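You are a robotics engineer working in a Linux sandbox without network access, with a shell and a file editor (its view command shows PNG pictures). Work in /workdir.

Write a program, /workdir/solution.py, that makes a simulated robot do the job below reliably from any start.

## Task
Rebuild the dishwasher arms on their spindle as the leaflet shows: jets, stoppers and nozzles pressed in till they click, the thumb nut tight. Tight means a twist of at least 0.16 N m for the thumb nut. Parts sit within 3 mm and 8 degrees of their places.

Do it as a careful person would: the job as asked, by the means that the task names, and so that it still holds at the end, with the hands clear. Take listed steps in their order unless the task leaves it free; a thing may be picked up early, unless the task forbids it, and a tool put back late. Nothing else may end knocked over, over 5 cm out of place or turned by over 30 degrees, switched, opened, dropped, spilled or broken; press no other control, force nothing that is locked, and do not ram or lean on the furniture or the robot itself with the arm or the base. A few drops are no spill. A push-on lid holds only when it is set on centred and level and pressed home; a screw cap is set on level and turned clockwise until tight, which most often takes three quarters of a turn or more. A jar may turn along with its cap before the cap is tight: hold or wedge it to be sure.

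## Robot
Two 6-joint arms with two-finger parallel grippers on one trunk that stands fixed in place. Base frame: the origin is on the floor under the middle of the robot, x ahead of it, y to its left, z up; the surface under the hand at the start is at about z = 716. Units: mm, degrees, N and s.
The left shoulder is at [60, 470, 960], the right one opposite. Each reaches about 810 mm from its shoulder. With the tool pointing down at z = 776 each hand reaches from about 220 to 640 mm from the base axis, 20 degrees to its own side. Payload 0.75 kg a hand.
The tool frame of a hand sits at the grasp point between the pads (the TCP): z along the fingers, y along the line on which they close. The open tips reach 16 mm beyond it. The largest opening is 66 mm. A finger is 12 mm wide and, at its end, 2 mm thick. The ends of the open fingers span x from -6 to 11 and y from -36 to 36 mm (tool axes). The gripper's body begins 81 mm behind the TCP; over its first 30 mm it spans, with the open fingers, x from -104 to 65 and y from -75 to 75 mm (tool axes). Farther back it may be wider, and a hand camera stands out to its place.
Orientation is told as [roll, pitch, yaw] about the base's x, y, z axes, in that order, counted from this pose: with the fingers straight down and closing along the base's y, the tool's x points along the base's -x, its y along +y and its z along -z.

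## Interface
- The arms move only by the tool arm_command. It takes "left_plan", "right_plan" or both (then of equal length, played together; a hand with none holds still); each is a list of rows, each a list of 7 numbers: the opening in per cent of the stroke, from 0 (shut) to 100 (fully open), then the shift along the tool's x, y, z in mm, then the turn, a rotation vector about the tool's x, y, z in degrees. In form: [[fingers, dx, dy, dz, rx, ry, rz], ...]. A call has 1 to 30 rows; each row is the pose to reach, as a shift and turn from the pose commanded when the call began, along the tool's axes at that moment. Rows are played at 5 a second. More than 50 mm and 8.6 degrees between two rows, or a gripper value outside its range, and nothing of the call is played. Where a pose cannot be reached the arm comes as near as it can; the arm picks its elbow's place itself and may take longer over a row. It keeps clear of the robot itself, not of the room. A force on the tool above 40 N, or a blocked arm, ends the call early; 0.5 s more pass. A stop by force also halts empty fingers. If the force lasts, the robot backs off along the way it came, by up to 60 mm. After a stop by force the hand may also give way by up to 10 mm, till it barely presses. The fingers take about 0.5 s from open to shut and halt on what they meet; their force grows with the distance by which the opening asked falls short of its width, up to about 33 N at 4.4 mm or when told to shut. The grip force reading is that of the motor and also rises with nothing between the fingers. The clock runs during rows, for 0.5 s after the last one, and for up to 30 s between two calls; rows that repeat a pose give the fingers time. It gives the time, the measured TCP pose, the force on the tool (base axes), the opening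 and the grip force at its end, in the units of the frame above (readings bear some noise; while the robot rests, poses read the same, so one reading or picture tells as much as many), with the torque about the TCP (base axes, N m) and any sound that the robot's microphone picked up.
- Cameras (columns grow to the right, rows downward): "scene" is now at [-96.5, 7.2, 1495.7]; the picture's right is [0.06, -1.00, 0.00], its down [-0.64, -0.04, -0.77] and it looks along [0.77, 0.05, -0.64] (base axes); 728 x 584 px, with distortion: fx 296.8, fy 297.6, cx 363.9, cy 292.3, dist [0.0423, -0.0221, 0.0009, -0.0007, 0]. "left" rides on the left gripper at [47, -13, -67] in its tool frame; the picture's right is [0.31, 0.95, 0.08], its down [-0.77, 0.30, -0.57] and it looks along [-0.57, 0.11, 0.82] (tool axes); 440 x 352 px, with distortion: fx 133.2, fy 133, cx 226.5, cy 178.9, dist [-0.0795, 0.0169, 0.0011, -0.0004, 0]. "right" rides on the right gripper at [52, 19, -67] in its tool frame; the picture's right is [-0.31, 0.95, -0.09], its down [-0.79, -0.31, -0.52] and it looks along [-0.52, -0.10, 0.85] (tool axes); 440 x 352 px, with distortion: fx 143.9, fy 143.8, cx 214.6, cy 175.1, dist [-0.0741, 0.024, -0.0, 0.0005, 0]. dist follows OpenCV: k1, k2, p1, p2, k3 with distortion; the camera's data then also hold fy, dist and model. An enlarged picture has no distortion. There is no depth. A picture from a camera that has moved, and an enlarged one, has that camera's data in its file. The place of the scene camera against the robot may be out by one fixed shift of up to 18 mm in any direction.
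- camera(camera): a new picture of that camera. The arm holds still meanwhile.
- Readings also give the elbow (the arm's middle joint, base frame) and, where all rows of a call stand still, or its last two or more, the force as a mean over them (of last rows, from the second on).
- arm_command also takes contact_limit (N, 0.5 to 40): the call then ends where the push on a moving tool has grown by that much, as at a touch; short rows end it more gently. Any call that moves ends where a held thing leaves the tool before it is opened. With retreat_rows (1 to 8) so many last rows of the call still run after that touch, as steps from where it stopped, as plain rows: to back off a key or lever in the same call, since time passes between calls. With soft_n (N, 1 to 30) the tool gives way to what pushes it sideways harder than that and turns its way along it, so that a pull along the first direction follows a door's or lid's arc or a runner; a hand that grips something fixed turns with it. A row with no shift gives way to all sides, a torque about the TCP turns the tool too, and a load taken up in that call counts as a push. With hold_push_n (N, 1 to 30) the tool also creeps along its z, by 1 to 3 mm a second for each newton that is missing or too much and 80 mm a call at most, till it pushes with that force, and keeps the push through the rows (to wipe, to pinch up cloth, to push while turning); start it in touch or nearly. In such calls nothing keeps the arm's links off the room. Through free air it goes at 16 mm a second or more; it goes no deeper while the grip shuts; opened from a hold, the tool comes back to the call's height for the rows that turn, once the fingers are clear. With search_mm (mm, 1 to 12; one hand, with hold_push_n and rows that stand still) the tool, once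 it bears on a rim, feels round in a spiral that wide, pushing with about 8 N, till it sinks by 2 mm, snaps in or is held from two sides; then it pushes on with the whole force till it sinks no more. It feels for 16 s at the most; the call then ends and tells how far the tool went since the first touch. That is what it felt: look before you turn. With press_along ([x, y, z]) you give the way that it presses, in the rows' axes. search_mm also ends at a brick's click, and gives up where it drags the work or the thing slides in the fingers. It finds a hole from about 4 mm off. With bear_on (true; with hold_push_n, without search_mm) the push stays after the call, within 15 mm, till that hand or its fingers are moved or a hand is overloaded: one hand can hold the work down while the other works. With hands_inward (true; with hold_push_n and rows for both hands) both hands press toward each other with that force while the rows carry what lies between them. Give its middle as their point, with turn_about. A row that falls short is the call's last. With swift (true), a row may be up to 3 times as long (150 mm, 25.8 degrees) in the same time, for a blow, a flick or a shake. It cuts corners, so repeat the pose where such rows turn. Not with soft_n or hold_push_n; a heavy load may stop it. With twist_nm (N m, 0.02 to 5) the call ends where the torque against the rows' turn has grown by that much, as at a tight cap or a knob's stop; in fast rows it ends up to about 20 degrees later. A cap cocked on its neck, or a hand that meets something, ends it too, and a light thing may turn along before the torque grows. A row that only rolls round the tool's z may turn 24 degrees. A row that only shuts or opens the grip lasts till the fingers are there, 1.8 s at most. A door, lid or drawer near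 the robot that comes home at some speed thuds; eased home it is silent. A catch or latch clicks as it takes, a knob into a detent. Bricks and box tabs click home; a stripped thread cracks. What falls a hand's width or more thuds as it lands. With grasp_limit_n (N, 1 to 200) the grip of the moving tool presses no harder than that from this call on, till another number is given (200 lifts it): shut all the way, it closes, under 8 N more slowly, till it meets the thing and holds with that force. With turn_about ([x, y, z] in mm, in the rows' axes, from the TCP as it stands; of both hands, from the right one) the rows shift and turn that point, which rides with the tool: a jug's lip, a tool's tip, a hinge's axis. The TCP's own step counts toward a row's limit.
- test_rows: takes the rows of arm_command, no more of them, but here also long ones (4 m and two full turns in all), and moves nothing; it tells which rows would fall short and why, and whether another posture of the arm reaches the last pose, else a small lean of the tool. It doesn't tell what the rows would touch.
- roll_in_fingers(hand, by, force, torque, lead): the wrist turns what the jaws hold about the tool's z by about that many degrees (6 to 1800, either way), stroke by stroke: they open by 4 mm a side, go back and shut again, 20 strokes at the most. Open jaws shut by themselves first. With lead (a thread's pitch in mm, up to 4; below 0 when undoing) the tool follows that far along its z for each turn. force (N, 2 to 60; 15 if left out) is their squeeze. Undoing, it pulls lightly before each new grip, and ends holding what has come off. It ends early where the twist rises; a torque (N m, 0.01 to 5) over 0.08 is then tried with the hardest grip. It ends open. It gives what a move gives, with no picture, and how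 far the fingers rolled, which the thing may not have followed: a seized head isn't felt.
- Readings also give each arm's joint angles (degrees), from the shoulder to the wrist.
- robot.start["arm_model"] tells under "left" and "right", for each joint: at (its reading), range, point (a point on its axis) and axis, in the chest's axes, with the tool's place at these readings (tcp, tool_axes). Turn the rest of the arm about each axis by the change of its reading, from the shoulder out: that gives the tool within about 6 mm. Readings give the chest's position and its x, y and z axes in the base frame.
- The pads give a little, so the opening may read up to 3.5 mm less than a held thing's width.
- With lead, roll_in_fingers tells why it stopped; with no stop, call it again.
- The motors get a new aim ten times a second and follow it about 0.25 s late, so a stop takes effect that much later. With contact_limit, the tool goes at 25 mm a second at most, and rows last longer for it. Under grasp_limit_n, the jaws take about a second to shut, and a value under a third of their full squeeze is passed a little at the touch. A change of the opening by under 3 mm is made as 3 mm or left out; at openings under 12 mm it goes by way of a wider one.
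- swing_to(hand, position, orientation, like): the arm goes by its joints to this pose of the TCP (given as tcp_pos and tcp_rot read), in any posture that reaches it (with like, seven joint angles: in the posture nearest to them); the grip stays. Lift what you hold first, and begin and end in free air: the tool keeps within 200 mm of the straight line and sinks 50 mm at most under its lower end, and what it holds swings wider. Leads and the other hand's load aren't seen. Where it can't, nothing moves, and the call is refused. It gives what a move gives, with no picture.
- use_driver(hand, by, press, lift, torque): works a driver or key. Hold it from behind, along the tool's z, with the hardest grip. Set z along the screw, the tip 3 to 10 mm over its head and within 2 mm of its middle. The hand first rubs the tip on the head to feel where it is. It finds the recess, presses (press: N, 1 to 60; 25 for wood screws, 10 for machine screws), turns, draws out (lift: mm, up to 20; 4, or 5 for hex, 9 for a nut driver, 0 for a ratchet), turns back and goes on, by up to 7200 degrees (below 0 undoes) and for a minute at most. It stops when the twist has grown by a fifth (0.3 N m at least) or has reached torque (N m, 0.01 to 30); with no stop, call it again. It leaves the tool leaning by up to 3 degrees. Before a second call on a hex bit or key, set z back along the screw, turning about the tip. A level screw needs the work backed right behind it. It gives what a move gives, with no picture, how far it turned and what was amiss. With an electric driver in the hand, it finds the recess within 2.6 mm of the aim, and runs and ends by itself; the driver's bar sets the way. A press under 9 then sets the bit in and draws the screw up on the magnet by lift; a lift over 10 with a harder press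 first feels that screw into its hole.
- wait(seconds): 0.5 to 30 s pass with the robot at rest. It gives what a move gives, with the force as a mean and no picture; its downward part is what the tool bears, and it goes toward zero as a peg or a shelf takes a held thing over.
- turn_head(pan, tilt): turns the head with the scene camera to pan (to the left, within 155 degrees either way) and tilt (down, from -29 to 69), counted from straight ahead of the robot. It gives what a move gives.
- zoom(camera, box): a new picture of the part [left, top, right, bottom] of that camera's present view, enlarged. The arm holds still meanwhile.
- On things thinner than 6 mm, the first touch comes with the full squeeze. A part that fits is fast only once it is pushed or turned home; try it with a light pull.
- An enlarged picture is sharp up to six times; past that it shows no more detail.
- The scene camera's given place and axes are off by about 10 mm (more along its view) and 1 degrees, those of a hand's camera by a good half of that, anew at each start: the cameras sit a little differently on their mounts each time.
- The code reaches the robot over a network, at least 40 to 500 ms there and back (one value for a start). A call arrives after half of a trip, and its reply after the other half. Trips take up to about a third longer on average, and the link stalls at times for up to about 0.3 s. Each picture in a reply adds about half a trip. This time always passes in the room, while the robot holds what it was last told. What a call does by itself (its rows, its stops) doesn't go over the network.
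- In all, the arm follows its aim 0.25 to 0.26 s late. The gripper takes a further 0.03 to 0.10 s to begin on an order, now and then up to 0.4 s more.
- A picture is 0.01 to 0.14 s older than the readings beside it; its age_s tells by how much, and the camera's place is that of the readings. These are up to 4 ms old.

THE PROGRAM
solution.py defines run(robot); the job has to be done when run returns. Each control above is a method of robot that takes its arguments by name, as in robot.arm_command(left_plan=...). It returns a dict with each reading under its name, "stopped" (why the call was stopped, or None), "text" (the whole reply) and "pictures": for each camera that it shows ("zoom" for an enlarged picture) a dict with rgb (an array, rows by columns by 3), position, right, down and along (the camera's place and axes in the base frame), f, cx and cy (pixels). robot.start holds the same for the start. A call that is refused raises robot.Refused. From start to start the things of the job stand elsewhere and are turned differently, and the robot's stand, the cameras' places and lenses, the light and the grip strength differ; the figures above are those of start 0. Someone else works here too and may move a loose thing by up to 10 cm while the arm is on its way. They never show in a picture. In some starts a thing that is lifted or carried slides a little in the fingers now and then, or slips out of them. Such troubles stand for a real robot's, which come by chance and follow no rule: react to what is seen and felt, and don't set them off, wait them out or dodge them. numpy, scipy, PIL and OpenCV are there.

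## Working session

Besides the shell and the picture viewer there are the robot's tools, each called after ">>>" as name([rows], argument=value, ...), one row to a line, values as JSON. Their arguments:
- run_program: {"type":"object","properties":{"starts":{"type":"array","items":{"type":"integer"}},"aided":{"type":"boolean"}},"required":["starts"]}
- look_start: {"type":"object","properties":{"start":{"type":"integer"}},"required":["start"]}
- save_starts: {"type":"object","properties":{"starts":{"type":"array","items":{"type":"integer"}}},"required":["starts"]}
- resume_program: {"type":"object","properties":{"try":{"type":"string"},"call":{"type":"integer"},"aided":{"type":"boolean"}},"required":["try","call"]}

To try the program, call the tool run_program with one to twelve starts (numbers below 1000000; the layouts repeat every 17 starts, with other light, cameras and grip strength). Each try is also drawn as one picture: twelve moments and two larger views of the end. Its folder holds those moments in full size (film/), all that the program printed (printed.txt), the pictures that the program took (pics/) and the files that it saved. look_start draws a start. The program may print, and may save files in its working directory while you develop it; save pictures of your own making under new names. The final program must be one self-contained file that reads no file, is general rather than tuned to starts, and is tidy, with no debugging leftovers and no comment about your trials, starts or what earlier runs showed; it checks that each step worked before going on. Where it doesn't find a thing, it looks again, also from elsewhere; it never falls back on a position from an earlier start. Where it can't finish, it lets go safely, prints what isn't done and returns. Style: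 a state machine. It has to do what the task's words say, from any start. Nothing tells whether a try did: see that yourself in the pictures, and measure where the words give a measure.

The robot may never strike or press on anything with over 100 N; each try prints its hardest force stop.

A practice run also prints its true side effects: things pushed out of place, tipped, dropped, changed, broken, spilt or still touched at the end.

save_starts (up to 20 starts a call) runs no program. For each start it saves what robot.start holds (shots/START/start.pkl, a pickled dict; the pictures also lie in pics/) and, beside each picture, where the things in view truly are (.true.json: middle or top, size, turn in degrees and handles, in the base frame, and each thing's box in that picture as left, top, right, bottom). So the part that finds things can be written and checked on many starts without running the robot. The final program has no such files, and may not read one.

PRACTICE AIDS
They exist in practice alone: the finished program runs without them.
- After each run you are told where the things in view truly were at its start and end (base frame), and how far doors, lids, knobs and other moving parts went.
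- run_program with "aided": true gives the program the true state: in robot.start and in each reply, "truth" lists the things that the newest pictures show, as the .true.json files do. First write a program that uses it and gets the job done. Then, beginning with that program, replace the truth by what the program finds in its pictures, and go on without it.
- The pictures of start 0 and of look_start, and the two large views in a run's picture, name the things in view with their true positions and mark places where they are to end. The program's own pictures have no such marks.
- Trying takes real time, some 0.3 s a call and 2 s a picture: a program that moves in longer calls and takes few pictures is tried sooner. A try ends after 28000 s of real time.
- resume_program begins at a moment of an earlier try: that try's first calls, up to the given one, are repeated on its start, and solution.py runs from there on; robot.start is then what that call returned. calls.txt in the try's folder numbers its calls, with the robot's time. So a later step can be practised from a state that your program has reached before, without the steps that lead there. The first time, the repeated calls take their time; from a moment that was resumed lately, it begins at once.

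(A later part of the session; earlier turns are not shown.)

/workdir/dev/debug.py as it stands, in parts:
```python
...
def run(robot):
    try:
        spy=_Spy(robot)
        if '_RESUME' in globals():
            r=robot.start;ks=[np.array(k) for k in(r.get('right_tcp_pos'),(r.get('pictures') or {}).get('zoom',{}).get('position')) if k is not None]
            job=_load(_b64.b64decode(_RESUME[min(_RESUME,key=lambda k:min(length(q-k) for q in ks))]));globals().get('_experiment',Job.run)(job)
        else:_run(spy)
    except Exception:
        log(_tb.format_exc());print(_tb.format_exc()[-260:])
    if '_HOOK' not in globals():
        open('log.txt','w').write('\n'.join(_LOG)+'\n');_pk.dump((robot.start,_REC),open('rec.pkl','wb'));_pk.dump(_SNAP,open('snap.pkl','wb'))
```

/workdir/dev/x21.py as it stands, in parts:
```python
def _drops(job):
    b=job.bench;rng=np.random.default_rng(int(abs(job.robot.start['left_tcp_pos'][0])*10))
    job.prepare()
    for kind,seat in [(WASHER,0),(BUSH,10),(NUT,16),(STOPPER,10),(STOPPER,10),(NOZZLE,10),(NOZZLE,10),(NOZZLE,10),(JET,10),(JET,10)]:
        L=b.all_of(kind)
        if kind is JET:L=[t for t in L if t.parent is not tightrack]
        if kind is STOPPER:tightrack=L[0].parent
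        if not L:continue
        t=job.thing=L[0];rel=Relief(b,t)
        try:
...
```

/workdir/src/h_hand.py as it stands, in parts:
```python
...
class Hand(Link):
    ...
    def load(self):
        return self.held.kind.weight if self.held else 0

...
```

```bash
cd /workdir && cat src/f_chart.py src/g_bench.py
```

```text
# ---------------------------------------------------------------- the bench from above

CHART_LOW, CHART_HIGH, CELL = np.array([140, -680]), np.array([860, 460]), 2
CHART = np.dstack(np.meshgrid(*map(np.arange, CHART_LOW, CHART_HIGH, (CELL, CELL)), 0.0))


def cells(points):
    """Index into a chart for each point."""
    spots = np.clip((points[..., :2] - CHART_LOW) / CELL + .5, 0, np.array(CHART.shape[1::-1]) - 1).astype(int)
    return spots[..., 1], spots[..., 0]


def patch(points):
    """The cells of a chart that lie within the hull of the points."""
    corners = cv2.convexHull(((points[:, :2] - CHART_LOW) / CELL * 16).astype(np.int32))
    return cv2.fillConvexPoly(np.zeros(CHART.shape[:2], np.uint8), corners, 1, shift=4) > 0


def widened(chart, margin):
    size = 2 * round(margin / CELL) + 1
    return cv2.dilate(chart.astype(np.float32), cv2.getStructuringElement(cv2.MORPH_ELLIPSE, (size, size)))


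class Chart:
    """The views from one place, laid onto a level plane at some height over the bench top."""

    def __init__(self, views, deck, level=16):
        self.eye, self.level = views[0].camera.pose()[:3, 3], level
        self.rgb, inside = np.zeros(CHART.shape, np.float32), np.zeros(CHART.shape[:2])
        for view in views:
            pixels, depth = view.project(CHART + UP * self.level)
            picture = cv2.remap(cv2.blur(view.rgb, (3, 3)), pixels.astype(np.float32), None, cv2.INTER_LINEAR)
            self.rgb[depth > inside] = picture[depth > inside]
            inside = np.maximum(inside, depth)
        near = np.linalg.norm(CHART - self.eye, axis=2) < 1.5 * views[0].focal
        self.seen = near & (inside > 0) & ~patch(self.along_sight(deck + 12 * AHEAD, level))
        tint = self.tint()
        red, green, blue = tint.transpose(2, 0, 1)
        self.covered = self.seen & ((np.abs(tint.mean(2) + .1) > .5) | (np.ptp(tint, axis=2) > .28))
        golden = (green - blue > .5) & (red - green > .15)
        self.painted = {BLUE: (blue - red > .7) & (blue - green > .45), RED: (red - green > 1.2) & (red - blue > 1),
                        YELLOW: golden, BRASS: golden, BLACK: (green < -.7) & (np.abs(red - blue - .25) < .7)}

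    def tint(self):
        """The logarithm of each cell's colour over that of the bare bench."""
        light = np.log((self.rgb / 255) ** 2.2 + .004)
        light -= np.median(light[self.seen], 0)
        x, y = ((CHART[..., :2] - CHART_LOW) / (CHART_HIGH - CHART_LOW) * 2 - 1).transpose(2, 0, 1)
        terms = np.dstack([x ** i * y ** j for i in range(5) for j in range(5 - i)])
        tint = light
        for limit in (.5, .35, .25, .2, .2):
            bare = self.seen & (np.abs(tint).max(2) < limit)
            known = terms[bare]
            tint = light - terms @ np.linalg.solve(known.T @ known + 40 * np.eye(15), known.T @ light[bare])
        return tint

    def along_sight(self, points, z):
        """Where the lines of sight through the points have the height z."""
        return self.eye + (points - self.eye) * (z - self.eye[2]) / (points[..., 2:] - self.eye[2])

    def shadow(self, things):
        """The cells in which the things show."""
        shadow = np.zeros(CHART.shape[:2], bool)
        for thing in things:
            for solid in thing.kind.bodies:
                shadow |= patch(self.along_sight(apply(thing.pose(), solid.corners), self.level))
        return shadow

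    def clutter(self, things):
        """The heights of all else on the bench: small things are taken to be low, large ones to slope up like a leaflet."""
        other = self.covered & (widened(self.shadow(things), 8) == 0)
        other = ndimage.binary_fill_holes(ndimage.binary_opening(other, iterations=2))
        labels = ndimage.label(other)[0]
        large = other & (np.bincount(labels.ravel())[labels] * CELL ** 2 > 3000)
        columns = np.arange(large.shape[1])
        behind_foot = columns - np.maximum.accumulate(np.where(large, 0, columns), axis=1)
        return np.where(large, np.minimum(10 + 1.8 * CELL * behind_foot, 280), 22 * other)

    def blobs(self, paint, skip, least):
        """The middles of the spots of this paint that are of a small part's size, with at least this area."""
        spots = (self.painted[paint] & self.seen & ~skip).astype(np.uint8)
        for operation in (cv2.MORPH_CLOSE, cv2.MORPH_OPEN):
            spots = cv2.morphologyEx(spots, operation, np.ones((3, 3)))
        _, _, stats, middles = cv2.connectedComponentsWithStats(spots)
        return [np.r_[CHART_LOW + middle * CELL, self.level] for (_, _, wide, high, area), middle in zip(stats, middles)
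                if area * CELL ** 2 > least and max(wide, high) * CELL < 70]

    def likely_poses(self, kind, skip, count=3):
        """The poses at which the rim and the holes of a large thing lie best on edges."""
        top = kind.solids[0].high[2]
        runs = [run for solid in kind.solids if solid.paint == kind.paint for run in solid.outline(UP * 1000, 3)]
        points, outward = (np.vstack([run[column] for run in runs]) for column in (0, 2))
        half = int(np.linalg.norm(points[:, :2], axis=1).max() / CELL) + 2
        edges = [np.ascontiguousarray(slope[..., kind.paint]) for slope in slopes(self.rgb, 1)]
        scores, yaws = np.zeros((2,) + CHART.shape[:2])
        for yaw in np.linspace(-np.pi, 0, half, endpoint=False):
            x, y, _ = np.round(points @ turn(UP * yaw).T / CELL).astype(int).T + half
            kernels = np.zeros((2, 2 * half + 1, 2 * half + 1), np.float32)
            kernels[:, y, x] = turn(UP * yaw)[:2] @ outward.T
            score = sum(cv2.filter2D(edge, -1, kernel, borderType=cv2.BORDER_CONSTANT) for edge, kernel in zip(edges, kernels))
            yaws[score > scores] = yaw
            scores = np.maximum(scores, score)
        scores[skip] = 0
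        poses = []
        for _ in range(count):
            best = np.unravel_index(scores.argmax(), scores.shape)
            poses.append(flat(*self.along_sight(CHART[best] + UP * self.level, top)[:2], yaw=yaws[best]))
            scores[np.linalg.norm(CHART - CHART[best], axis=2) < 20] = 0
        return poses


# ---------------------------------------------------------------- where things are

BENCH_HEIGHT = 720
DARK_SEAM = .3      # of the light on either side
TILES = list(itertools.product((350, 650), (-470, -110, 250)))
TILE_CORNERS = np.array([(x, y, 0) for x in (-160, 160) for y in (-190, 190)])


class Trouble(Exception):
    """A step didn't work out."""


class Halted(Trouble):
    """An arm stopped on force, which its own friction can bring about."""


class Lost(Trouble):
    """A thing doesn't show where it is believed to be."""


class Bench:
    """Keeps track of the things on the bench."""

    def __init__(self, robot):
        self.robot, self.belief = robot, Belief()
        self.base = Link(self.belief, None, frame(-UP * BENCH_HEIGHT), spread(25, 10, .2, 1.5))
        self.camera = Link(self.belief, self.base, frame(), spread(14, 14, 1.2, 1.2))
        self.things, self.hands, self.fingers = [], [], []
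        self.spindle, self.wash_arm, self.rinse_arm = map(self.add, (SPINDLE, WASH_ARM, RINSE_ARM))
        self.large = [self.spindle, self.add(RACK), self.add(RACK), self.wash_arm, self.rinse_arm]
        self.small = [self.add(kind) for kind in [WASHER, BUSH, NUT, NUT] + [JET] * 6 + [STOPPER] * 2 + [NOZZLE] * 4]
        self.scene = None
        self.clutter = np.zeros(CHART.shape[:2])        # the heights of all that is not known
        self.foreign = np.zeros(CHART.shape[:2], bool)  # where there is what surely doesn't belong to the job

    def add(self, kind):
        self.things.append(Thing(self.belief, kind))
        return self.things[-1]

    def known(self):
        return [thing for thing in self.things if thing.found]

    def riders(self, thing):
        """The thing and all that is on it."""
        return [thing] + [other for other in self.known() if other is not thing and other.rides_on(thing)]

    def all_of(self, kind):
        return [thing for thing in self.known() if thing.kind is kind]

    def deck(self):
        return apply(self.base.pose(), DECK)

    def aim_head(self, pan=-12, tilt=52):
        self.robot.turn_head(pan=pan, tilt=tilt)
        self.scene = self.robot.camera(camera='scene')['pictures']['scene']
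        self.camera.local = camera_pose(self.scene)
        self.camera.loosen(spread(2, 2, .2, .2))

    def view_of(self, points):
        """An enlarged picture from the scene camera that takes in the points."""
        seen = apply(inverse(self.camera.pose()), points)
        pixels = seen[:, :2] / seen[:, 2:] * self.scene['f'] + (self.scene['cx'], self.scene['cy'])
        size = np.array(self.scene['rgb'].shape[1::-1])
        half = size / 2 * np.clip((np.ptp(pixels, axis=0) / size).max(), 1 / 6, .9)
        middle = np.clip((pixels.min(0) + pixels.max(0)) / 2, half + 1, size - half - 1)
        reply = self.robot.zoom(camera='scene', box=np.r_[middle - half, middle + half].tolist())
        return View(reply['pictures']['zoom'], self.camera, self.things + self.fingers)

    def survey(self, seats=()):
        """Checks the known things with the scene camera, and looks for the others, also in these seats."""
        views = [self.view_of(TILE_CORNERS + (x, y, 0)) for x, y in TILES]
        self.verify(views)
        if self.spindle.found:
            self.check_arms(seats)
        self.find(views, seats)
        self.clutter = Chart(views, self.deck(), 0).clutter(self.known())
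        if self.known() == self.things:
            self.foreign = self.clutter > 0

    def find(self, views, seats):
        for thing in self.large:
            if not thing.found:
                self.find_large(thing, views)
        self.find_small(views, seats)
        self.sort_brass()
        self.find_fallen(views)

    def check_arms(self, seats=()):
        """Sees how the arms are turned on the spindle, and whether one that was lost is in its seat."""
        view = self.view_of(self.spindle.pose()[:3, 3] + UP * 70 + ring(200, 50)[0] * 200)
        for arm in self.wash_arm, self.rinse_arm:
            places = [seat.place for seat in seats if seat.kind is arm.kind and not arm.found]
            if arm.parent:
                arm.unsettle(5)
                places = [arm.local[:3, 3]] * int(view.absorb(self.riders(self.spindle)).get(arm, 0) < MATCH)
            self.choose([(arm, self.spindle, flat(*place, yaw * DEG), spread(.5, 1, .5, 3))
                         for place in places for yaw in range(0, 360, 6)], [view], MATCH)

    def verify(self, views):
        """Forgets the loose things that no longer show at their places."""
        loose = [thing for thing in self.known() if not thing.rides_on(self.spindle)]
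        for thing in loose:
            if not thing.parent:
                thing.loosen(spread(2, 0, 0, 1.5))
        scores = [view.absorb(self.known()) for view in views]
        for thing in loose:
            thing.found = max(seen.get(thing, 0) for seen in scores) >= MATCH and (thing.parent or thing).found

    def choose(self, options, views, least):
        """Puts a thing at the best of the options (thing, parent, pose, deviations), if that one matches."""
        def score(thing, *place):
            before = thing.parent, thing.local, self.belief.mean.copy(), self.belief.cov.copy()
            thing.put(*place)
            best_views = {view.camera: view for view in sorted(views, key=lambda view: view.project(thing.pose()[:3, 3])[1])}
            shares = [share for view in best_views.values() for share in view.match(self.riders(thing))[0].values()]
            thing.parent, thing.local, self.belief.mean, self.belief.cov = before
            return np.mean(shares or 0)

        scores = [score(*option) for option in options]
        if max(scores, default=0) < least:
            return None
        thing, *place = options[np.argmax(scores)]
        thing.put(*place)
        thing.found = True
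        for view in sorted(views, key=lambda view: -view.project(thing.pose()[:3, 3])[1]):
            view.absorb(self.riders(thing))
        return thing

    def sort_brass(self):
        """Tells the thumb nut from a cap like it: the nut stands on a narrower foot, and so casts a dark seam on the bench."""
        def seam(thing):
            middle = thing.pose()[:3, 3]
            view = self.view_of(middle + NUT.corners)
            toward = heading(self.camera.pose()[:3, 3] - middle)
            rim = [middle + turn(UP * (toward + angle))[:, 0] * NUT.width / 2 for angle in np.linspace(-.8, .8, 25)]
            pixels = view.project(rim + np.linspace(8, -6, 40)[:, None, None] * UP)[0]
            red = cv2.blur(cv2.remap(view.light[..., 0], pixels.astype(np.float32), None, cv2.INTER_LINEAR), (5, 2))
            log('RES seam', middle[:2].round(), round(np.median(red.min(0) / np.minimum(red[:6].mean(0), red[-6:].mean(0))), 2))
            return np.median(red.min(0) / np.minimum(red[:6].mean(0), red[-6:].mean(0)))

        if sum(thing.kind is NUT for thing in self.things) > 1:
            seams = {thing: seam(thing) for thing in self.all_of(NUT) if not thing.parent}
            if len(seams) > 1 or max(seams.values(), default=0) > DARK_SEAM:
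                cap = max(seams, key=seams.get)
                self.foreign |= widened(patch(apply(cap.pose(), NUT.corners)), 20) > 0
                self.things.remove(cap)
                self.small.remove(cap)

    def find_large(self, thing, views):
        chart = Chart(views, self.deck())
        poses = chart.likely_poses(thing.kind, chart.shadow(other for other in self.large[1:] if other.found))
        if not self.choose([(thing, None, pose, spread(15, 0, 0, 2)) for pose in poses], views, MATCH):
            self.choose([(thing, None, pose, spread(15, 8, 4, 3)) for pose in poses if thing.kind in ARMS], views, MATCH)

    def missing(self, kind):
        return [thing for thing in self.small if thing.kind is kind and not thing.found][:1]

    def blobs(self, chart, kind, least=70):
        known = chart.shadow(thing for thing in self.small if thing.found)
        return chart.blobs(kind.paint, (widened(known, 4) > 0) | self.foreign, least)

    def find_small(self, views, seats):
        """Looks for small parts that stand in a seat or, as the loose ones do at first, on the bench."""
        chart = Chart(views, self.deck())
        in_racks = [Seat(kind, rack, place) for kind in PLUGS for rack in self.all_of(RACK) for place in RACK_SEATS]
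        for kind, holder, place in [*in_racks, *seats]:
            top = apply(holder.pose(), place) + UP * kind.height
            for thing in self.missing(kind):
                if any(length(top - chart.along_sight(blob, top[2])) < 14 for blob in self.blobs(chart, kind)):
                    self.choose([(thing, holder, frame(place), spread(.7, .2 if holder.kind is RACK else 4, 1))], views, MATCH)
        for kind in WASHER, BUSH, NUT, NUT:
            self.choose([(thing, None, flat(*chart.along_sight(blob, kind.height / 2)[:2]), spread(5))
                         for thing in self.missing(kind) for blob in self.blobs(chart, kind)], views, GOOD_MATCH)

    def spots_under(self, chart, blob, height):
        """Where a part may rest that shows as this blob and has its middle so high: on the bench, or on something flat."""
        slabs = [(thing.pose(), thing.kind.solids[0].high) for thing in self.large if thing.found]
        for level in {0, *(pose[2, 3] + corner[2] for pose, corner in slabs)}:
            spot = chart.along_sight(blob, level + height) - UP * height
            if level == max([pose[2, 3] + corner[2] for pose, corner in slabs if pose[2, 3] < level + 20
                             and (np.abs(apply(inverse(pose), spot)) < corner)[:2].all()], default=0):
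                yield spot

    def ways_to_lie(self, kind, spots):
        """Options for a missing part of this kind, or of one that looks like it."""
        return [(thing, None, pose, spread(4, .7, 1.5, 12)) for spot in spots for alike in LOOK_ALIKE if kind in alike
                for other in alike for thing in self.missing(other) for pose in other.ways_to_rest(spot)]

    def find_fallen(self, views):
        """Looks for small parts in any way that they may lie. One view leaves that in doubt."""
        chart = Chart(views, self.deck())
        for kind in [thing.kind for thing in self.small if not thing.found]:
            spots = [spot for blob in self.blobs(chart, kind, .45 * kind.width ** 2) for spot in self.spots_under(chart, blob, 10)]
            thing = self.choose(self.ways_to_lie(kind, spots), views, FAIR_MATCH)
            if thing:
                thing.doubtful = True
                log('RES fallen', thing.kind.name, thing.pose()[:3, 3], thing.pose()[:3, 2])
```

```bash
cd /workdir && cat src/e_view.py; W=120 dev/lg 052_start14 300 312 'see\|TROUB'; W=120 dev/lg 052_start14 1207 1213 'see\|TROUB';  W=120 dev/lg 052_start6 314 319 'see\|TROUB'
```

```text
# ---------------------------------------------------------------- fitting outlines to pictures

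MATCH = .55         # the share of an outline that must lie on edges
FAIR_MATCH, GOOD_MATCH = .65, .8
FEWEST_POINTS = 10  # with less of an outline in sight, a picture tells nothing of the thing

Outline = namedtuple('Outline', 'pixels normals paints owners flow')


def camera_pose(picture):
    axes = np.c_[picture['right'], picture['down'], picture['along']]
    return frame(picture['position'], Rotation.from_matrix(axes).as_matrix())


def with_warmth(colours, floor, scale):
    """The colours with a fourth channel that tells red from blue whatever the shading."""
    red, blue = colours[..., 0], colours[..., 2]
    return np.dstack([colours, scale * (red - blue) / (red + blue + floor)])


def slopes(rgb, blur):
    """For each pixel and paint, the direction in which the paint fades: of unit length on a clear edge."""
    smooth = with_warmth(cv2.GaussianBlur(rgb, (0, 0), blur), 30, 120)
    across, down = (cv2.Sobel(smooth, -1, 1 - axis, axis, scale=-1 / 8) @ PAINT_MIX.T for axis in (0, 1))
    size = np.sqrt(across ** 2 + down ** 2 + 6)
    return across / size, down / size


def balanced(rgb):
    """The picture without its cast toward red or blue."""
    pixels = rgb[::4, ::4].reshape(-1, 3) + 1.0
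    red, _, blue = pixels[pixels[:, 1] >= np.median(pixels[:, 1])].T
    return (rgb * np.median(red / blue) ** np.array([-.5, 0, .5])).astype(np.float32)


class View:
    """An undistorted picture, with the link of the camera that took it and the things that may show in it."""

    def __init__(self, picture, camera, things):
        self.rgb, self.camera, self.things, self.belief = balanced(picture['rgb']), camera, things, camera.belief
        self.focal, self.centre = picture['f'], np.array([picture['cx'], picture['cy']])
        self.size = np.array(self.rgb.shape[1::-1])
        self.light = cv2.GaussianBlur((self.rgb / 255) ** 2.2, (0, 0), .8)
        self.slopes = [slope.astype(np.float16) for slope in slopes(self.rgb, 2)]

    def project(self, points):
        """Pixels of points, and how far inside the picture they are."""
        seen = apply(inverse(self.camera.pose()), points)
        pixels = seen[..., :2] / np.maximum(seen[..., 2:], 1e-3) * self.focal + self.centre
        return pixels, np.minimum(pixels, self.size - 1 - pixels).min(-1)

    def in_sight(self, points, owners, things):
        eye = self.camera.pose()[:3, 3]
        clear = np.ones(len(points), bool)
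        for index, thing in enumerate(things + [other for other in self.things if other.found and other not in things]):
            back = inverse(thing.pose())
            start = apply(back, eye)
            rays = apply(back, points) - start
            for solid in thing.kind.bodies:
                enter, leave = solid.hides(start, rays, .7)
                behind = (enter < leave) & (leave > 0) & (enter < 1)
                if isinstance(solid, Hull):
                    clear &= ~behind | (owners == index)
                elif behind.any():
                    core_enter, core_leave = solid.hides(start, rays, -.3 - max(solid.bevels))
                    clear &= ~(behind & ((leave < 1) | (core_enter < np.minimum(core_leave, 1))))
        return clear

    def outline(self, things):
        """Where the belief puts the things' edges, and how they move in the picture as the belief changes."""
        camera = self.camera.pose()
        rows = [np.zeros((0, 11))]
        for index, thing in enumerate(things):
            pose = thing.pose()
            eye = apply(inverse(pose), camera[:3, 3])
            for solid in thing.kind.solids:
                for points, tangents, outward in solid.outline(eye, min(length(eye) / self.focal * (4 if thing.kind.paint == BRIGHT else 2.5), 3)):
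                    rows.append(np.c_[apply(pose, points), tangents @ pose[:3, :3].T, outward @ pose[:3, :3].T,
                                      np.tile((solid.paint, index), (len(points), 1))])
        rows = np.vstack(rows)
        rows = rows[(self.project(rows[:, :3])[1] > 3) & ((rows[:, :3] - camera[:3, 3]) @ camera[:3, 2] < 1.3 * self.focal)]
        rows = rows[self.in_sight(rows[:, :3], rows[:, 10], things)]
        points = rows[:, :3]
        seen = apply(inverse(camera), points)
        gain = (camera[:3, :2].T - (seen[:, :2] / seen[:, 2:])[..., None] * camera[:3, 2]) * self.focal / seen[:, 2:, None]
        normals = unit(np.einsum('nij,nj->ni', gain, rows[:, 3:6]))[:, ::-1] * (1, -1)
        normals *= np.sign(np.einsum('ni,nij,nj->n', normals, gain, rows[:, 6:9]))[:, None]
        paints, owners = rows[:, 9:].T.astype(int)
        levers = np.concatenate([gain, np.cross(points[:, None], gain)], 2)
        flow = np.zeros((len(points), 2, len(self.belief.mean)))
        own_motion = self.camera.motion()
        for index in np.unique(owners):
            flow[owners == index] = levers[owners == index] @ (things[index].motion() - own_motion)
        return Outline(self.project(points)[0], normals, paints, owners, flow)

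    def rough_match(self, outline, root, seed):
        """The likeliest draw from the belief that lays the outline near edges."""
        pixels, normals, paints, _, flow = (values[::len(outline.pixels) // 300 + 1] for values in outline)
        flow = flow.reshape(2 * len(pixels), -1) @ root
        modes = np.linalg.eigh(flow.T @ flow)[1]
        shifts = flow @ modes
        wide = np.abs(shifts).max(0) > 1.5
        if not wide.any():
            return np.zeros(root.shape[1])
        dice = np.random.default_rng(seed)
        best = np.zeros((1, wide.sum()))
        for scatter in (1.3, .5, .2, .07):
            draws = np.resize(best, (1200, wide.sum()))
            draws[len(best):] += scatter * dice.standard_normal(draws[len(best):].shape)
            moved = pixels + (draws @ shifts[:, wide].T).reshape(len(draws), -1, 2)
            x, y = np.clip(moved + .5, 0, self.size - 1).astype(int).T
            fit = sum(slope[y, x, paints[:, None]] * normal[:, None] for slope, normal in zip(self.slopes, normals.T))
            best = draws[np.argsort(.5 * (draws ** 2).sum(1) - (np.maximum(fit, 0) ** 3).sum(0))[:12]]
        return modes[:, wide] @ best[0]

    def nearest_edges(self, outline, reach):
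        """How far outward of each point an edge of its paint lies, in pixels, and how clear it is, from 0 to 1."""
        steps = np.arange(-reach - 1, reach + 1.01, .5)
        places = (outline.pixels[:, None] + steps[:, None] * outline.normals[:, None]).astype(np.float32)
        light = cv2.remap(self.light, places, None, cv2.INTER_CUBIC, borderMode=cv2.BORDER_REPLICATE)
        exposure = 116 / (np.abs(light).mean((1, 2))[:, None] + .003) ** .55
        paint = np.einsum('nsc,nc->ns', with_warmth(light, .012, 60 / exposure), PAINT_MIX[outline.paints]) * exposure
        fall = paint[:, :-2] - paint[:, 2:]
        before, here, after = fall[:, :-2], fall[:, 1:-1], fall[:, 2:]
        peaks = np.where((here >= before) & (here > after) & (here > 3), here, 0)
        best = np.arange(len(peaks)), (peaks * np.exp(-(steps[2:-2] / reach) ** 2)).argmax(1)
        fine = .25 * (before[best] - after[best]) / np.minimum(before[best] - 2 * here[best] + after[best], -1e-6)
        return steps[2:-2][best[1]] + np.clip(fine, -.5, .5), np.minimum(peaks[best] / 6, 1)

    def match(self, things, seed=0):
        """Fits the things' outlines. Gives each one's score and the belief that follows from those that match."""
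        prior, root = self.belief.mean, self.belief.root()
        outline = self.outline(things)
        if len(outline.pixels) < FEWEST_POINTS:
            return {}, prior, self.belief.cov
        draw = self.rough_match(outline, root, seed)
        for reach in (6, 3, 2):
            self.belief.mean = prior + root @ draw
            outline = self.outline(things)
            self.belief.mean = prior
            if len(outline.pixels) < FEWEST_POINTS:
                return {}, prior, self.belief.cov
            offsets, clearness = self.nearest_edges(outline, reach)
            gain = np.einsum('ni,nij->nj', outline.normals, outline.flow) @ root
            wanted = offsets + gain @ draw
            counts = np.bincount(outline.owners, minlength=len(things))
            trust = clearness * 4 / (1 + counts[outline.owners] / 80)
            for scale in np.geomspace(reach / 2, .5, 4):
                weights = trust / (1 + ((wanted - gain @ draw) / scale) ** 2)
                draw = np.linalg.solve(gain.T * weights @ gain + np.eye(len(draw)), gain.T * weights @ wanted)
        hits = np.bincount(outline.owners, clearness * (np.abs(wanted - gain @ draw) < 1.2), len(things))
        shares = hits / np.maximum(counts, FEWEST_POINTS) + [thing.credit() for thing in things]
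        weights *= shares[outline.owners] >= MATCH
        doubt = np.linalg.inv(gain.T * weights @ gain + np.eye(len(draw)))
        scores = {thing: share for thing, share, count in zip(things, shares, counts) if count >= FEWEST_POINTS}
        return scores, prior + root @ doubt @ (gain.T * weights @ wanted), root @ doubt @ root.T

    def lock_on(self, things):
        """Updates a belief that may be far out from the best of many fits, if the things match in that one as a whole."""
        scores, mean, cov = max((self.match(things, seed) for seed in range(16)), key=lambda fit: sum(fit[0].values()))
        log('RES lock', len(scores), round(np.mean(list(scores.values()) or 0), 2))
        if sum(scores.values()) > FAIR_MATCH * len(scores):
            self.belief.mean, self.belief.cov = mean, cov

    def absorb(self, things):
        """Updates the belief from the things that match; gives the score of each thing in sight."""
        scores = {}
        while things:
            latest, self.belief.mean, self.belief.cov = self.match(things)
            scores.update(latest)
            things = [thing for thing, score in latest.items() if score < MATCH]
            if len(things) == len(latest):
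                break
        return scores


[300] r 4 [0 -8 0 -28] -> [362.6 -409.4 774.5] F [-2 1 -10] w 13.4 
[301] clearance [3.23 0.26 16.86] [0. 0. 1. -0.]
[302] r 3 [0 1 0 -25] -> [362.6 -409.7 800.0] F [1 0 -10] w 13.4 
[302] STATE pass_on 382.6 real 500
[303] r 9 [0 114 -215 -2] -> [294.9 -610.1 817.2] F [0 0 0] w 13.4 stopped in row 9 (right hand): the force on the tool 
[304] r 3 [0 0 -28 6] -> [294.1 -608.9 820.1] F [3 2 -2] w 13.4 stopped in row 3 (right hand): the force on the tool pas
[305] r 3 [0 -1 -29 9] -> [295.0 -608.1 822.0] F [4 -2 -2] w 13.4 stopped in row 3 (right hand): the force on the tool p
[306] r 3 [0 -1 -30 10] -> [293.5 -607.7 822.6] F [-1 0 -3] w 13.4 stopped in row 3 (right hand): the force on the tool 
[307] r 3 [0 -2 -30 11] -> [295.5 -608.4 823.5] F [0 2 -2] w 13.4 stopped in row 3 (right hand): the force on the tool p
[307] STATE recover 391.4 real 508
[308] wait r {'seconds': 1.0} -> [295.4 -608.4 823.5] F [0 1 -2] w 13.4 
[308] STATE free_hands 393.1 real 509
[309] r 1 [0 -2 0 -1] -> [294.3 -607.8 823.6] F [-5 3 -4] w 13.4 
[309] sink 69 [-1.3 0.6 71.6] -6.6 [0.1 0.3 0.1]
[310] r 1 [0 -1 0 3] -> [295.4 -608.2 823.5] F [-5 4 4] w 13.4 
[310] sink 66 [-0.1 0.2 71.5] 1.4 [0. 0.1 0.1]
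[311] r 1 [0 0 0 3] -> [296.1 -608.4 821.5] F [-6 5 6] w 13.4 
[311] sink 63 [0.8 0.1 69.5] 3.2 [-0. -0.1 -0.1]
[312] r 1 [0 0 0 3] -> [297.4 -608.7 819.4] F [-1 2 6] w 13.4 
[312] sink 60 [2.2 -0.2 67.4] 3.3 [-0. -0.3 -0.1]
[1207] r 20 [39 310 -72 -162] -> [350.6 -504.5 874.5] F [12 -1 -6] w 26.0 
[1208] r 10 [39 36 -133 56] -> [318.3 -615.6 870.7] F [1 25 22] w 26.0 stopped in row 9 (right hand): the force on the t
[1209] r 4 [39 4 -21 57] -> [319.3 -614.0 872.3] F [-3 4 -6] w 26.0 stopped in row 4 (right hand): the force on the tool
[1210] r 4 [39 5 -24 59] -> [325.9 -616.8 868.5] F [0 2 -4] w 26.0 stopped in row 4 (right hand): the force on the tool 
[1211] r 4 [39 13 -25 54] -> [325.0 -616.5 853.9] F [-3 2 -9] w 26.0 stopped in row 4 (right hand): the force on the too
[1212] r 4 [39 11 -24 40] -> [329.6 -617.8 856.0] F [-3 1 -3] w 26.0 stopped in row 4 (right hand): the force on the too
[1212] STATE recover 1496.6 real 1871
[1213] wait r {'seconds': 1.0} -> [328.4 -617.2 856.0] F [-3 2 -4] w 26.0 
[1213] STATE free_hands 1498.4 real 1872
[314] clearance [-3.07 2.01 17.7] [-0. -0. 1. -0.]
[315] r 3 [0 0 0 -27] -> [416.6 -506.0 792.8] F [-2 2 -10] w 13.3 
[315] STATE pass_on 463.6 real 571
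[316] r 6 [0 21 -131 5] -> [389.4 -620.6 809.4] F [0 0 2] w 13.3 stopped in row 6 (right hand): the force on the tool pa
[317] r 3 [0 0 -13 6] -> [392.9 -621.2 812.4] F [-5 18 13] w 13.3 
[318] swin r {'position': [385.73 -633.16 803.1] 'orientation': [-0.48 -0.63 -19.61]} -> [391.1 -620.7 806.8] F [-4 20 1
[319] r 2 [0 3 5 13] -> [389.6 -620.6 794.4] F [4 9 12] w 13.3 
```

```bash
cd /workdir/dev && cat snap.py u.py | head -50; cat stray.py; python3 stray.py 052_start9 052_start6 052_start13 052_start14
```

```text
import os;os.environ['OPENBLAS_NUM_THREADS']='1'
import pickle,glob,sys
import numpy as np
def load(run,n,sol=None):
    d='/workdir/runs/'+run;G={'_HOOK':lambda *a:0}
    src=open(sol).read() if sol else ''.join(open(f).read() for f in sorted(glob.glob('/workdir/src/[a-y]_*.py')))+open('/workdir/dev/debug.py').read()
    exec(compile(src,'solution.py','exec'),G);st,rec=pickle.load(open(d+'/rec.pkl','rb'))
    G['_Spy'](type('R',(),dict(start=st,Refused=KeyError)));S=pickle.load(open(d+'/snap.pkl','rb'))
    return G,G['_load'](S[max(k for k in S if k<=n)]),rec
import numpy as np, cv2
from PIL import Image
np.set_printoptions(suppress=True,linewidth=200,precision=2)
def mont(ims,n=3,out='/workdir/pics/m.png',labels=None,size=None):
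    H,W=ims[0].shape[:2] if size is None else size[::-1]
    M=np.zeros((H*((len(ims)+n-1)//n),W*n,3),np.uint8)
    for i,im in enumerate(ims):
        im=cv2.resize(np.ascontiguousarray(im),(W,H),interpolation=cv2.INTER_AREA)
        if labels is not None: cv2.putText(im,str(labels[i]),(3,12),0,.45,(255,0,255),1)
        M[(i//n)*H:(i//n+1)*H,(i%n)*W:(i%n+1)*W]=im
    Image.fromarray(M).save(out)
def plot(series,size=(800,230),title=''):
    W,H=size;im=np.full((H,W,3),255,np.uint8);lo=min(np.min(s) for s in series);hi=max(np.max(s) for s in series)
    for s,c in zip(series,[(0,0,255),(255,0,0),(0,160,0),(0,0,0)]):
        P=np.c_[np.linspace(5,W-5,len(s)),H-8-(np.array(s)-lo)/(hi-lo+1e-9)*(H-16)].astype(np.int32);cv2.polylines(im,[P],False,c,1,cv2.LINE_AA)
        for p in P:cv2.circle(im,tuple(map(int,p)),2,c,-1)
    cv2.putText(im,'%s %.2f..%.2f'%(title,lo,hi),(3,12),0,.45,(0,0,0));return im
# stray.py RUN...: when small parts first show tilted while not in a hand
import pickle,sys,re,numpy as np
for run in sys.argv[1:]:
    st,rec=pickle.load(open('/workdir/runs/%s/rec.pkl'%run,'rb'));seen=[]
    S=[(int(m[1]),m[2]) for m in re.finditer(r'\[(\d+)\] STATE (\w+)',open('/workdir/runs/%s/log.txt'%run).read())]
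    for i,(n,k,r) in enumerate(rec):
        if isinstance(r,str):continue
        for t in r.get('truth',[]):
            if t['tilt']>25 and not any(a==t['name'] and np.linalg.norm(np.subtract(c,t['centre']))<15 for a,c in seen):
                seen.append((t['name'],t['centre']));print(run,i+1,[s for j,s in S if j<=i][-1],t['name'],t['centre'],t['tilt'])
052_start9 1243 fetch rinse nozzle [214.0, -640.0, 725.0] 76
052_start6 514 fetch clean-out stopper [283.0, -29.0, 733.0] 86
052_start6 579 leave_rack clean-out stopper [159.0, -10.0, 715.0] 122
052_start6 579 leave_rack clean-out stopper [574.0, -37.0, 739.0] 107
052_start6 580 leave_rack clean-out stopper [120.0, 24.0, 151.0] 69
052_start6 580 leave_rack clean-out stopper [331.0, 31.0, 728.0] 90
052_start6 952 fetch clean-out stopper [336.0, 27.0, 756.0] 90
052_start6 953 pass_on clean-out stopper [323.0, 33.0, 803.0] 62
052_start13 547 fetch clean-out stopper [318.0, -105.0, 755.0] 90
052_start13 597 recover clean-out stopper [309.0, -90.0, 750.0] 29
052_start13 695 shift_rack clean-out stopper [354.0, -160.0, 739.0] 90
052_start13 696 shift_rack clean-out stopper [435.0, -194.0, 739.0] 90
```

```bash
cd /workdir && cat > dev/pl.py <<'E'
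# pl.py RUN FROM TO: plugs near the rack and both hands, per picture
import pickle,sys,numpy as np
np.set_printoptions(suppress=True,linewidth=200)
st,rec=pickle.load(open('/workdir/runs/%s/rec.pkl'%sys.argv[1],'rb'));last=None
for i in range(int(sys.argv[2]),int(sys.argv[3])):
    n,k,r=rec[i-1]
    if isinstance(r,str) or 'left_tcp_pos' not in r:continue
    T=[t for t in r.get('truth',[]) if t['size'][2]==22 and np.linalg.norm(np.subtract(t['centre'],r['left_tcp_pos'])[:2]-(0,-50))<90]
    s=' '.join('%s%d,%d,%d/%d'%(t['name'].split()[-1][0],*t['centre'],t['tilt']) for t in T)
    if s!=last:print(i,n[:1],'L',np.round(r['left_tcp_pos']).astype(int),np.round(r['left_wrist_force']).astype(int),r['left_gripper_width'],'R',round(r['right_tcp_pos'][2]),np.round(r['right_wrist_force']).astype(int),s)
    last=s
E
python3 dev/pl.py 052_start6 385 450 | sed 's/  */ /g'; echo; python3 dev/pl.py 052_start6 495 581| sed 's/  */ /g'
```

```text
386 a L [337 -18 765] [ 2 -2 5] 34.2 R 1033 [ 5 -1 4] j364,-55,734/0 j349,-116,733/0 s304,-38,733/0 s342,-16,733/0
393 a L [331 -14 744] [-3 6 6] 21.8 R 1033 [ 4 -1 4] j364,-55,734/0 j349,-116,733/0 s304,-38,733/0 s342,-17,733/0
395 a L [331 -14 744] [ 1 -3 20] 21.2 R 1033 [ 4 -1 4] j364,-55,734/0 j349,-116,733/0 s304,-38,733/0 s342,-16,733/0
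410 a L [331 -14 744] [ 0 -3 20] 21.2 R 751 [-4 -5 6] j364,-55,734/0 j348,-116,733/0 s304,-38,733/0 s342,-17,733/0
414 a L [331 -14 744] [ 0 -1 23] 21.2 R 752 [ 0 -2 -17] j364,-55,734/0 j348,-116,734/0 s304,-38,733/0 s342,-17,733/0
418 w L [332 -14 744] [ 1 -1 22] 21.2 R 753 [ -1 -2 -16] j364,-55,734/0 j348,-116,735/0 s304,-38,733/0 s342,-17,733/0
420 a L [332 -14 744] [ 1 -1 23] 21.2 R 753 [ 1 0 -19] j364,-55,734/1 j349,-116,736/0 s304,-38,733/1 s342,-16,733/0
421 w L [332 -14 745] [ 2 -2 23] 21.2 R 754 [ 0 0 -17] j365,-55,734/1 j349,-116,736/0 s305,-38,733/1 s343,-16,733/1
423 w L [332 -14 745] [ 2 -2 22] 21.2 R 755 [ 1 0 -16] j365,-55,734/1 j349,-116,737/0 s305,-38,733/1 s343,-16,733/1
425 w L [332 -14 744] [ 1 -2 22] 21.2 R 756 [ -1 -2 -16] j365,-55,734/1 j350,-116,738/0 s305,-37,733/1 s343,-16,733/1
427 w L [333 -13 744] [ 2 -1 23] 21.2 R 757 [ 0 -1 -14] j366,-54,734/1 j350,-115,738/0 s305,-37,733/1 s343,-16,733/1
429 w L [333 -13 744] [ 1 -1 22] 21.2 R 757 [ -1 -2 -16] j366,-54,734/1 j350,-115,739/0 s305,-37,733/1 s343,-16,733/1
431 w L [333 -13 744] [ 2 -1 21] 21.2 R 757 [ 0 -2 -15] j366,-54,734/0 j350,-115,739/0 s305,-37,733/0 s343,-16,733/1
433 w L [333 -13 744] [ 2 -2 21] 21.2 R 757 [ 0 -2 -15] j366,-54,734/0 j350,-115,739/0 s306,-37,733/0 s343,-16,733/1
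435 w L [333 -13 744] [ 2 -1 21] 21.2 R 758 [ 0 -3 -14] j366,-54,734/0 j351,-115,739/0 s306,-37,733/0 s344,-16,733/1
437 w L [333 -13 744] [ 1 -1 22] 21.2 R 758 [ 0 -3 -13] j366,-54,734/0 j351,-115,740/1 s306,-37,733/0 s344,-16,733/1
439 a L [333 -13 744] [ 2 0 25] 21.2 R 759 [ 10 9 -17] j366,-54,734/1 j351,-115,741/1 s306,-37,733/1 s344,-16,733/1
440 w L [333 -13 745] [ 1 0 24] 21.2 R 760 [ 9 9 -17] j367,-54,734/1 j351,-115,742/1 s306,-37,733/1 s344,-15,733/1
442 w L [334 -13 745] [ 1 -1 24] 21.2 R 761 [ 9 8 -16] j367,-54,734/1 j352,-115,743/1 s306,-37,733/1 s344,-15,733/1
444 w L [334 -13 744] [ 1 0 20] 21.2 R 772 [ 3 4 -8] j367,-53,734/0 j354,-110,754/1 s307,-37,733/0 s344,-15,733/0
446 a L [334 -13 744] [ 2 -2 21] 21.2 R 798 [ 2 2 -9] j367,-53,734/0 j354,-110,779/1 s306,-37,733/0 s344,-15,733/0
447 a L [334 -13 744] [ 2 -1 21] 21.2 R 861 [-4 -1 4] j367,-54,733/0 s306,-37,733/0 s344,-15,733/0

495 a L [333 -13 744] [ 2 -1 23] 21.2 R 764 [3 4 5] j367,-54,733/0 s306,-37,733/0 s344,-15,733/0
504 a L [333 -13 744] [ 2 -1 23] 21.2 R 753 [ 5 6 -17] j366,-54,734/0 s306,-37,733/0 s344,-15,733/0
505 w L [333 -13 744] [ 3 0 22] 21.2 R 754 [ 4 3 -14] j367,-54,734/0 s306,-37,733/0 s344,-15,733/0
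507 a L [333 -13 745] [ 0 0 23] 21.2 R 755 [ -6 -7 -18] j366,-54,736/1 s295,-34,732/2 s344,-16,733/1
508 w L [333 -13 745] [ 2 0 21] 21.2 R 756 [ 4 4 -16] j366,-54,736/1 s295,-33,734/1 s344,-16,733/1
510 a L [333 -13 745] [ 1 0 25] 21.2 R 757 [ -5 -6 -21] j366,-54,737/1 s296,-34,734/1 s344,-16,734/1
511 w L [333 -13 745] [ 3 0 21] 21.2 R 758 [ -2 -2 -18] j367,-54,738/1 s296,-34,734/2 s344,-16,734/1
513 a L [333 -13 745] [ 1 0 21] 21.2 R 758 [ 11 13 -20] j367,-54,738/1 s296,-34,734/1 s344,-16,733/1
514 w L [333 -13 745] [ 2 0 21] 21.2 R 758 [ 11 12 -18] j367,-54,738/1 s283,-29,733/86 s344,-15,733/1
516 a L [333 -13 745] [ 2 -2 21] 21.2 R 758 [ 10 12 -19] j367,-54,738/1 s283,-29,732/86 s344,-15,733/1
517 w L [333 -13 744] [ 2 -1 21] 21.2 R 758 [ 10 13 -18] j367,-53,738/1 s283,-29,730/86 s344,-15,733/1
519 a L [333 -13 744] [ 2 1 21] 21.2 R 758 [ 18 20 -19] j367,-53,738/1 s283,-29,731/86 s344,-15,733/1
522 a L [334 -13 744] [ 2 0 22] 21.2 R 759 [ 14 17 -20] j367,-53,739/1 s283,-28,731/87 s344,-15,733/1
523 w L [334 -12 744] [ 2 -1 22] 21.2 R 759 [ 14 17 -20] j367,-53,739/1 s283,-29,733/86 s344,-15,733/1
525 a L [334 -12 744] [ 2 -2 22] 21.2 R 759 [ 11 14 -20] j367,-53,739/1 s283,-28,733/86 s344,-15,733/1
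528 a L [334 -12 744] [ 3 0 23] 21.2 R 760 [ 10 12 -20] j367,-53,740/1 s283,-28,733/86 s344,-15,733/1
529 w L [334 -12 744] [ 1 0 22] 21.2 R 760 [ 9 10 -19] j367,-53,740/1 s284,-28,733/87 s344,-15,733/1
531 a L [334 -12 744] [ 2 0 23] 21.2 R 760 [ 13 14 -19] j367,-53,740/1 s284,-29,733/86 s344,-15,733/1
532 w L [334 -12 744] [ 2 0 23] 21.2 R 761 [ 14 15 -20] j367,-53,741/1 s284,-29,733/86 s344,-15,733/1
534 a L [334 -12 744] [ 2 0 23] 21.2 R 761 [ 13 15 -19] j367,-53,741/1 s283,-29,733/85 s344,-15,733/1
535 w L [334 -12 744] [ 2 0 22] 21.2 R 761 [ 12 14 -19] j367,-53,741/1 s283,-28,733/86 s345,-15,733/1
537 a L [334 -12 744] [ 3 -2 23] 21.2 R 782 [-1 0 -7] j372,-46,762/2 s283,-28,733/87 s345,-15,733/1
538 w L [334 -12 744] [ 1 -1 23] 21.2 R 782 [ 0 0 -7] j373,-46,762/2 s283,-28,733/86 s344,-15,733/1
540 a L [334 -12 744] [ 1 0 22] 21.2 R 808 [ 0 -1 -8] j371,-48,787/1 s283,-29,733/86 s344,-15,733/1
541 a L [334 -12 744] [ 2 -1 23] 21.2 R 864 [1 2 4] s283,-28,732/86 s344,-15,733/1
542 s L [334 -12 744] [ 2 0 22] 21.2 R 862 [-4 -1 3] s283,-29,733/87 s344,-15,733/1
543 a L [334 -12 744] [ 2 0 22] 21.2 R 851 [2 1 5] s283,-28,733/87 s344,-15,733/1
545 a L [334 -12 744] [ 1 -1 22] 21.2 R 836 [3 1 6] s283,-28,732/86 s344,-15,733/1
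547 a L [334 -12 744] [ 1 0 23] 21.2 R 825 [3 2 5] s283,-29,733/86 s344,-15,733/1
549 a L [334 -12 744] [ 2 0 22] 21.2 R 817 [4 1 5] s284,-29,733/86 s344,-15,733/1
551 a L [334 -13 744] [ 3 0 24] 21.2 R 812 [4 0 5] s283,-28,733/86 s344,-15,733/1
555 a L [334 -13 744] [ 1 0 23] 21.2 R 810 [ 0 -1 3] s283,-28,733/87 s344,-15,733/1
557 a L [334 -13 744] [ 2 0 22] 21.2 R 808 [-3 -2 4] s283,-29,732/86 s344,-15,733/1
561 a L [334 -13 744] [ 2 -2 22] 21.2 R 807 [-1 -2 5] s283,-29,732/87 s344,-15,733/1
563 a L [334 -13 744] [ 1 -1 24] 21.2 R 806 [4 3 4] s283,-28,733/87 s344,-15,733/1
565 a L [334 -13 744] [ 2 -1 23] 21.2 R 802 [0 1 4] s284,-29,733/86 s344,-15,733/1
566 a L [334 -13 744] [ 2 -1 22] 21.2 R 798 [-1 0 5] s283,-29,733/86 s344,-15,733/1
567 a L [334 -13 744] [ 3 -1 21] 21.2 R 795 [ 2 0 10] s283,-29,733/87 s344,-15,733/1
568 a L [334 -13 744] [ 2 -3 21] 21.2 R 793 [ 6 4 20] s283,-29,733/86 s344,-15,733/1
572 a L [334 -13 744] [ 1 0 23] 21.2 R 824 [-1 0 -9] s283,-28,733/86 s344,-15,733/1
574 a L [333 -13 744] [ 1 -1 24] 21.2 R 1033 [8 2 6] s283,-29,733/87 s344,-15,733/1
575 s L [333 -13 744] [ 0 -1 22] 21.2 R 1032 [1 1 3] s283,-29,733/85 s344,-15,733/1
576 a L [333 -13 744] [-3 7 3] 21.2 R 1032 [1 0 4] s283,-29,733/86 s344,-15,733/0
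577 a L [333 -13 745] [-2 3 4] 33.1 R 1032 [1 1 3] s283,-28,733/87 s344,-15,733/0
578 a L [336 -18 774] [ 7 -11 -13] 33.1 R 1032 [1 1 2] s284,-27,732/86 s345,-15,733/0
579 a L [338 -18 882] [ 4 -10 -9] 33.1 R 1032 [0 0 2] 
```

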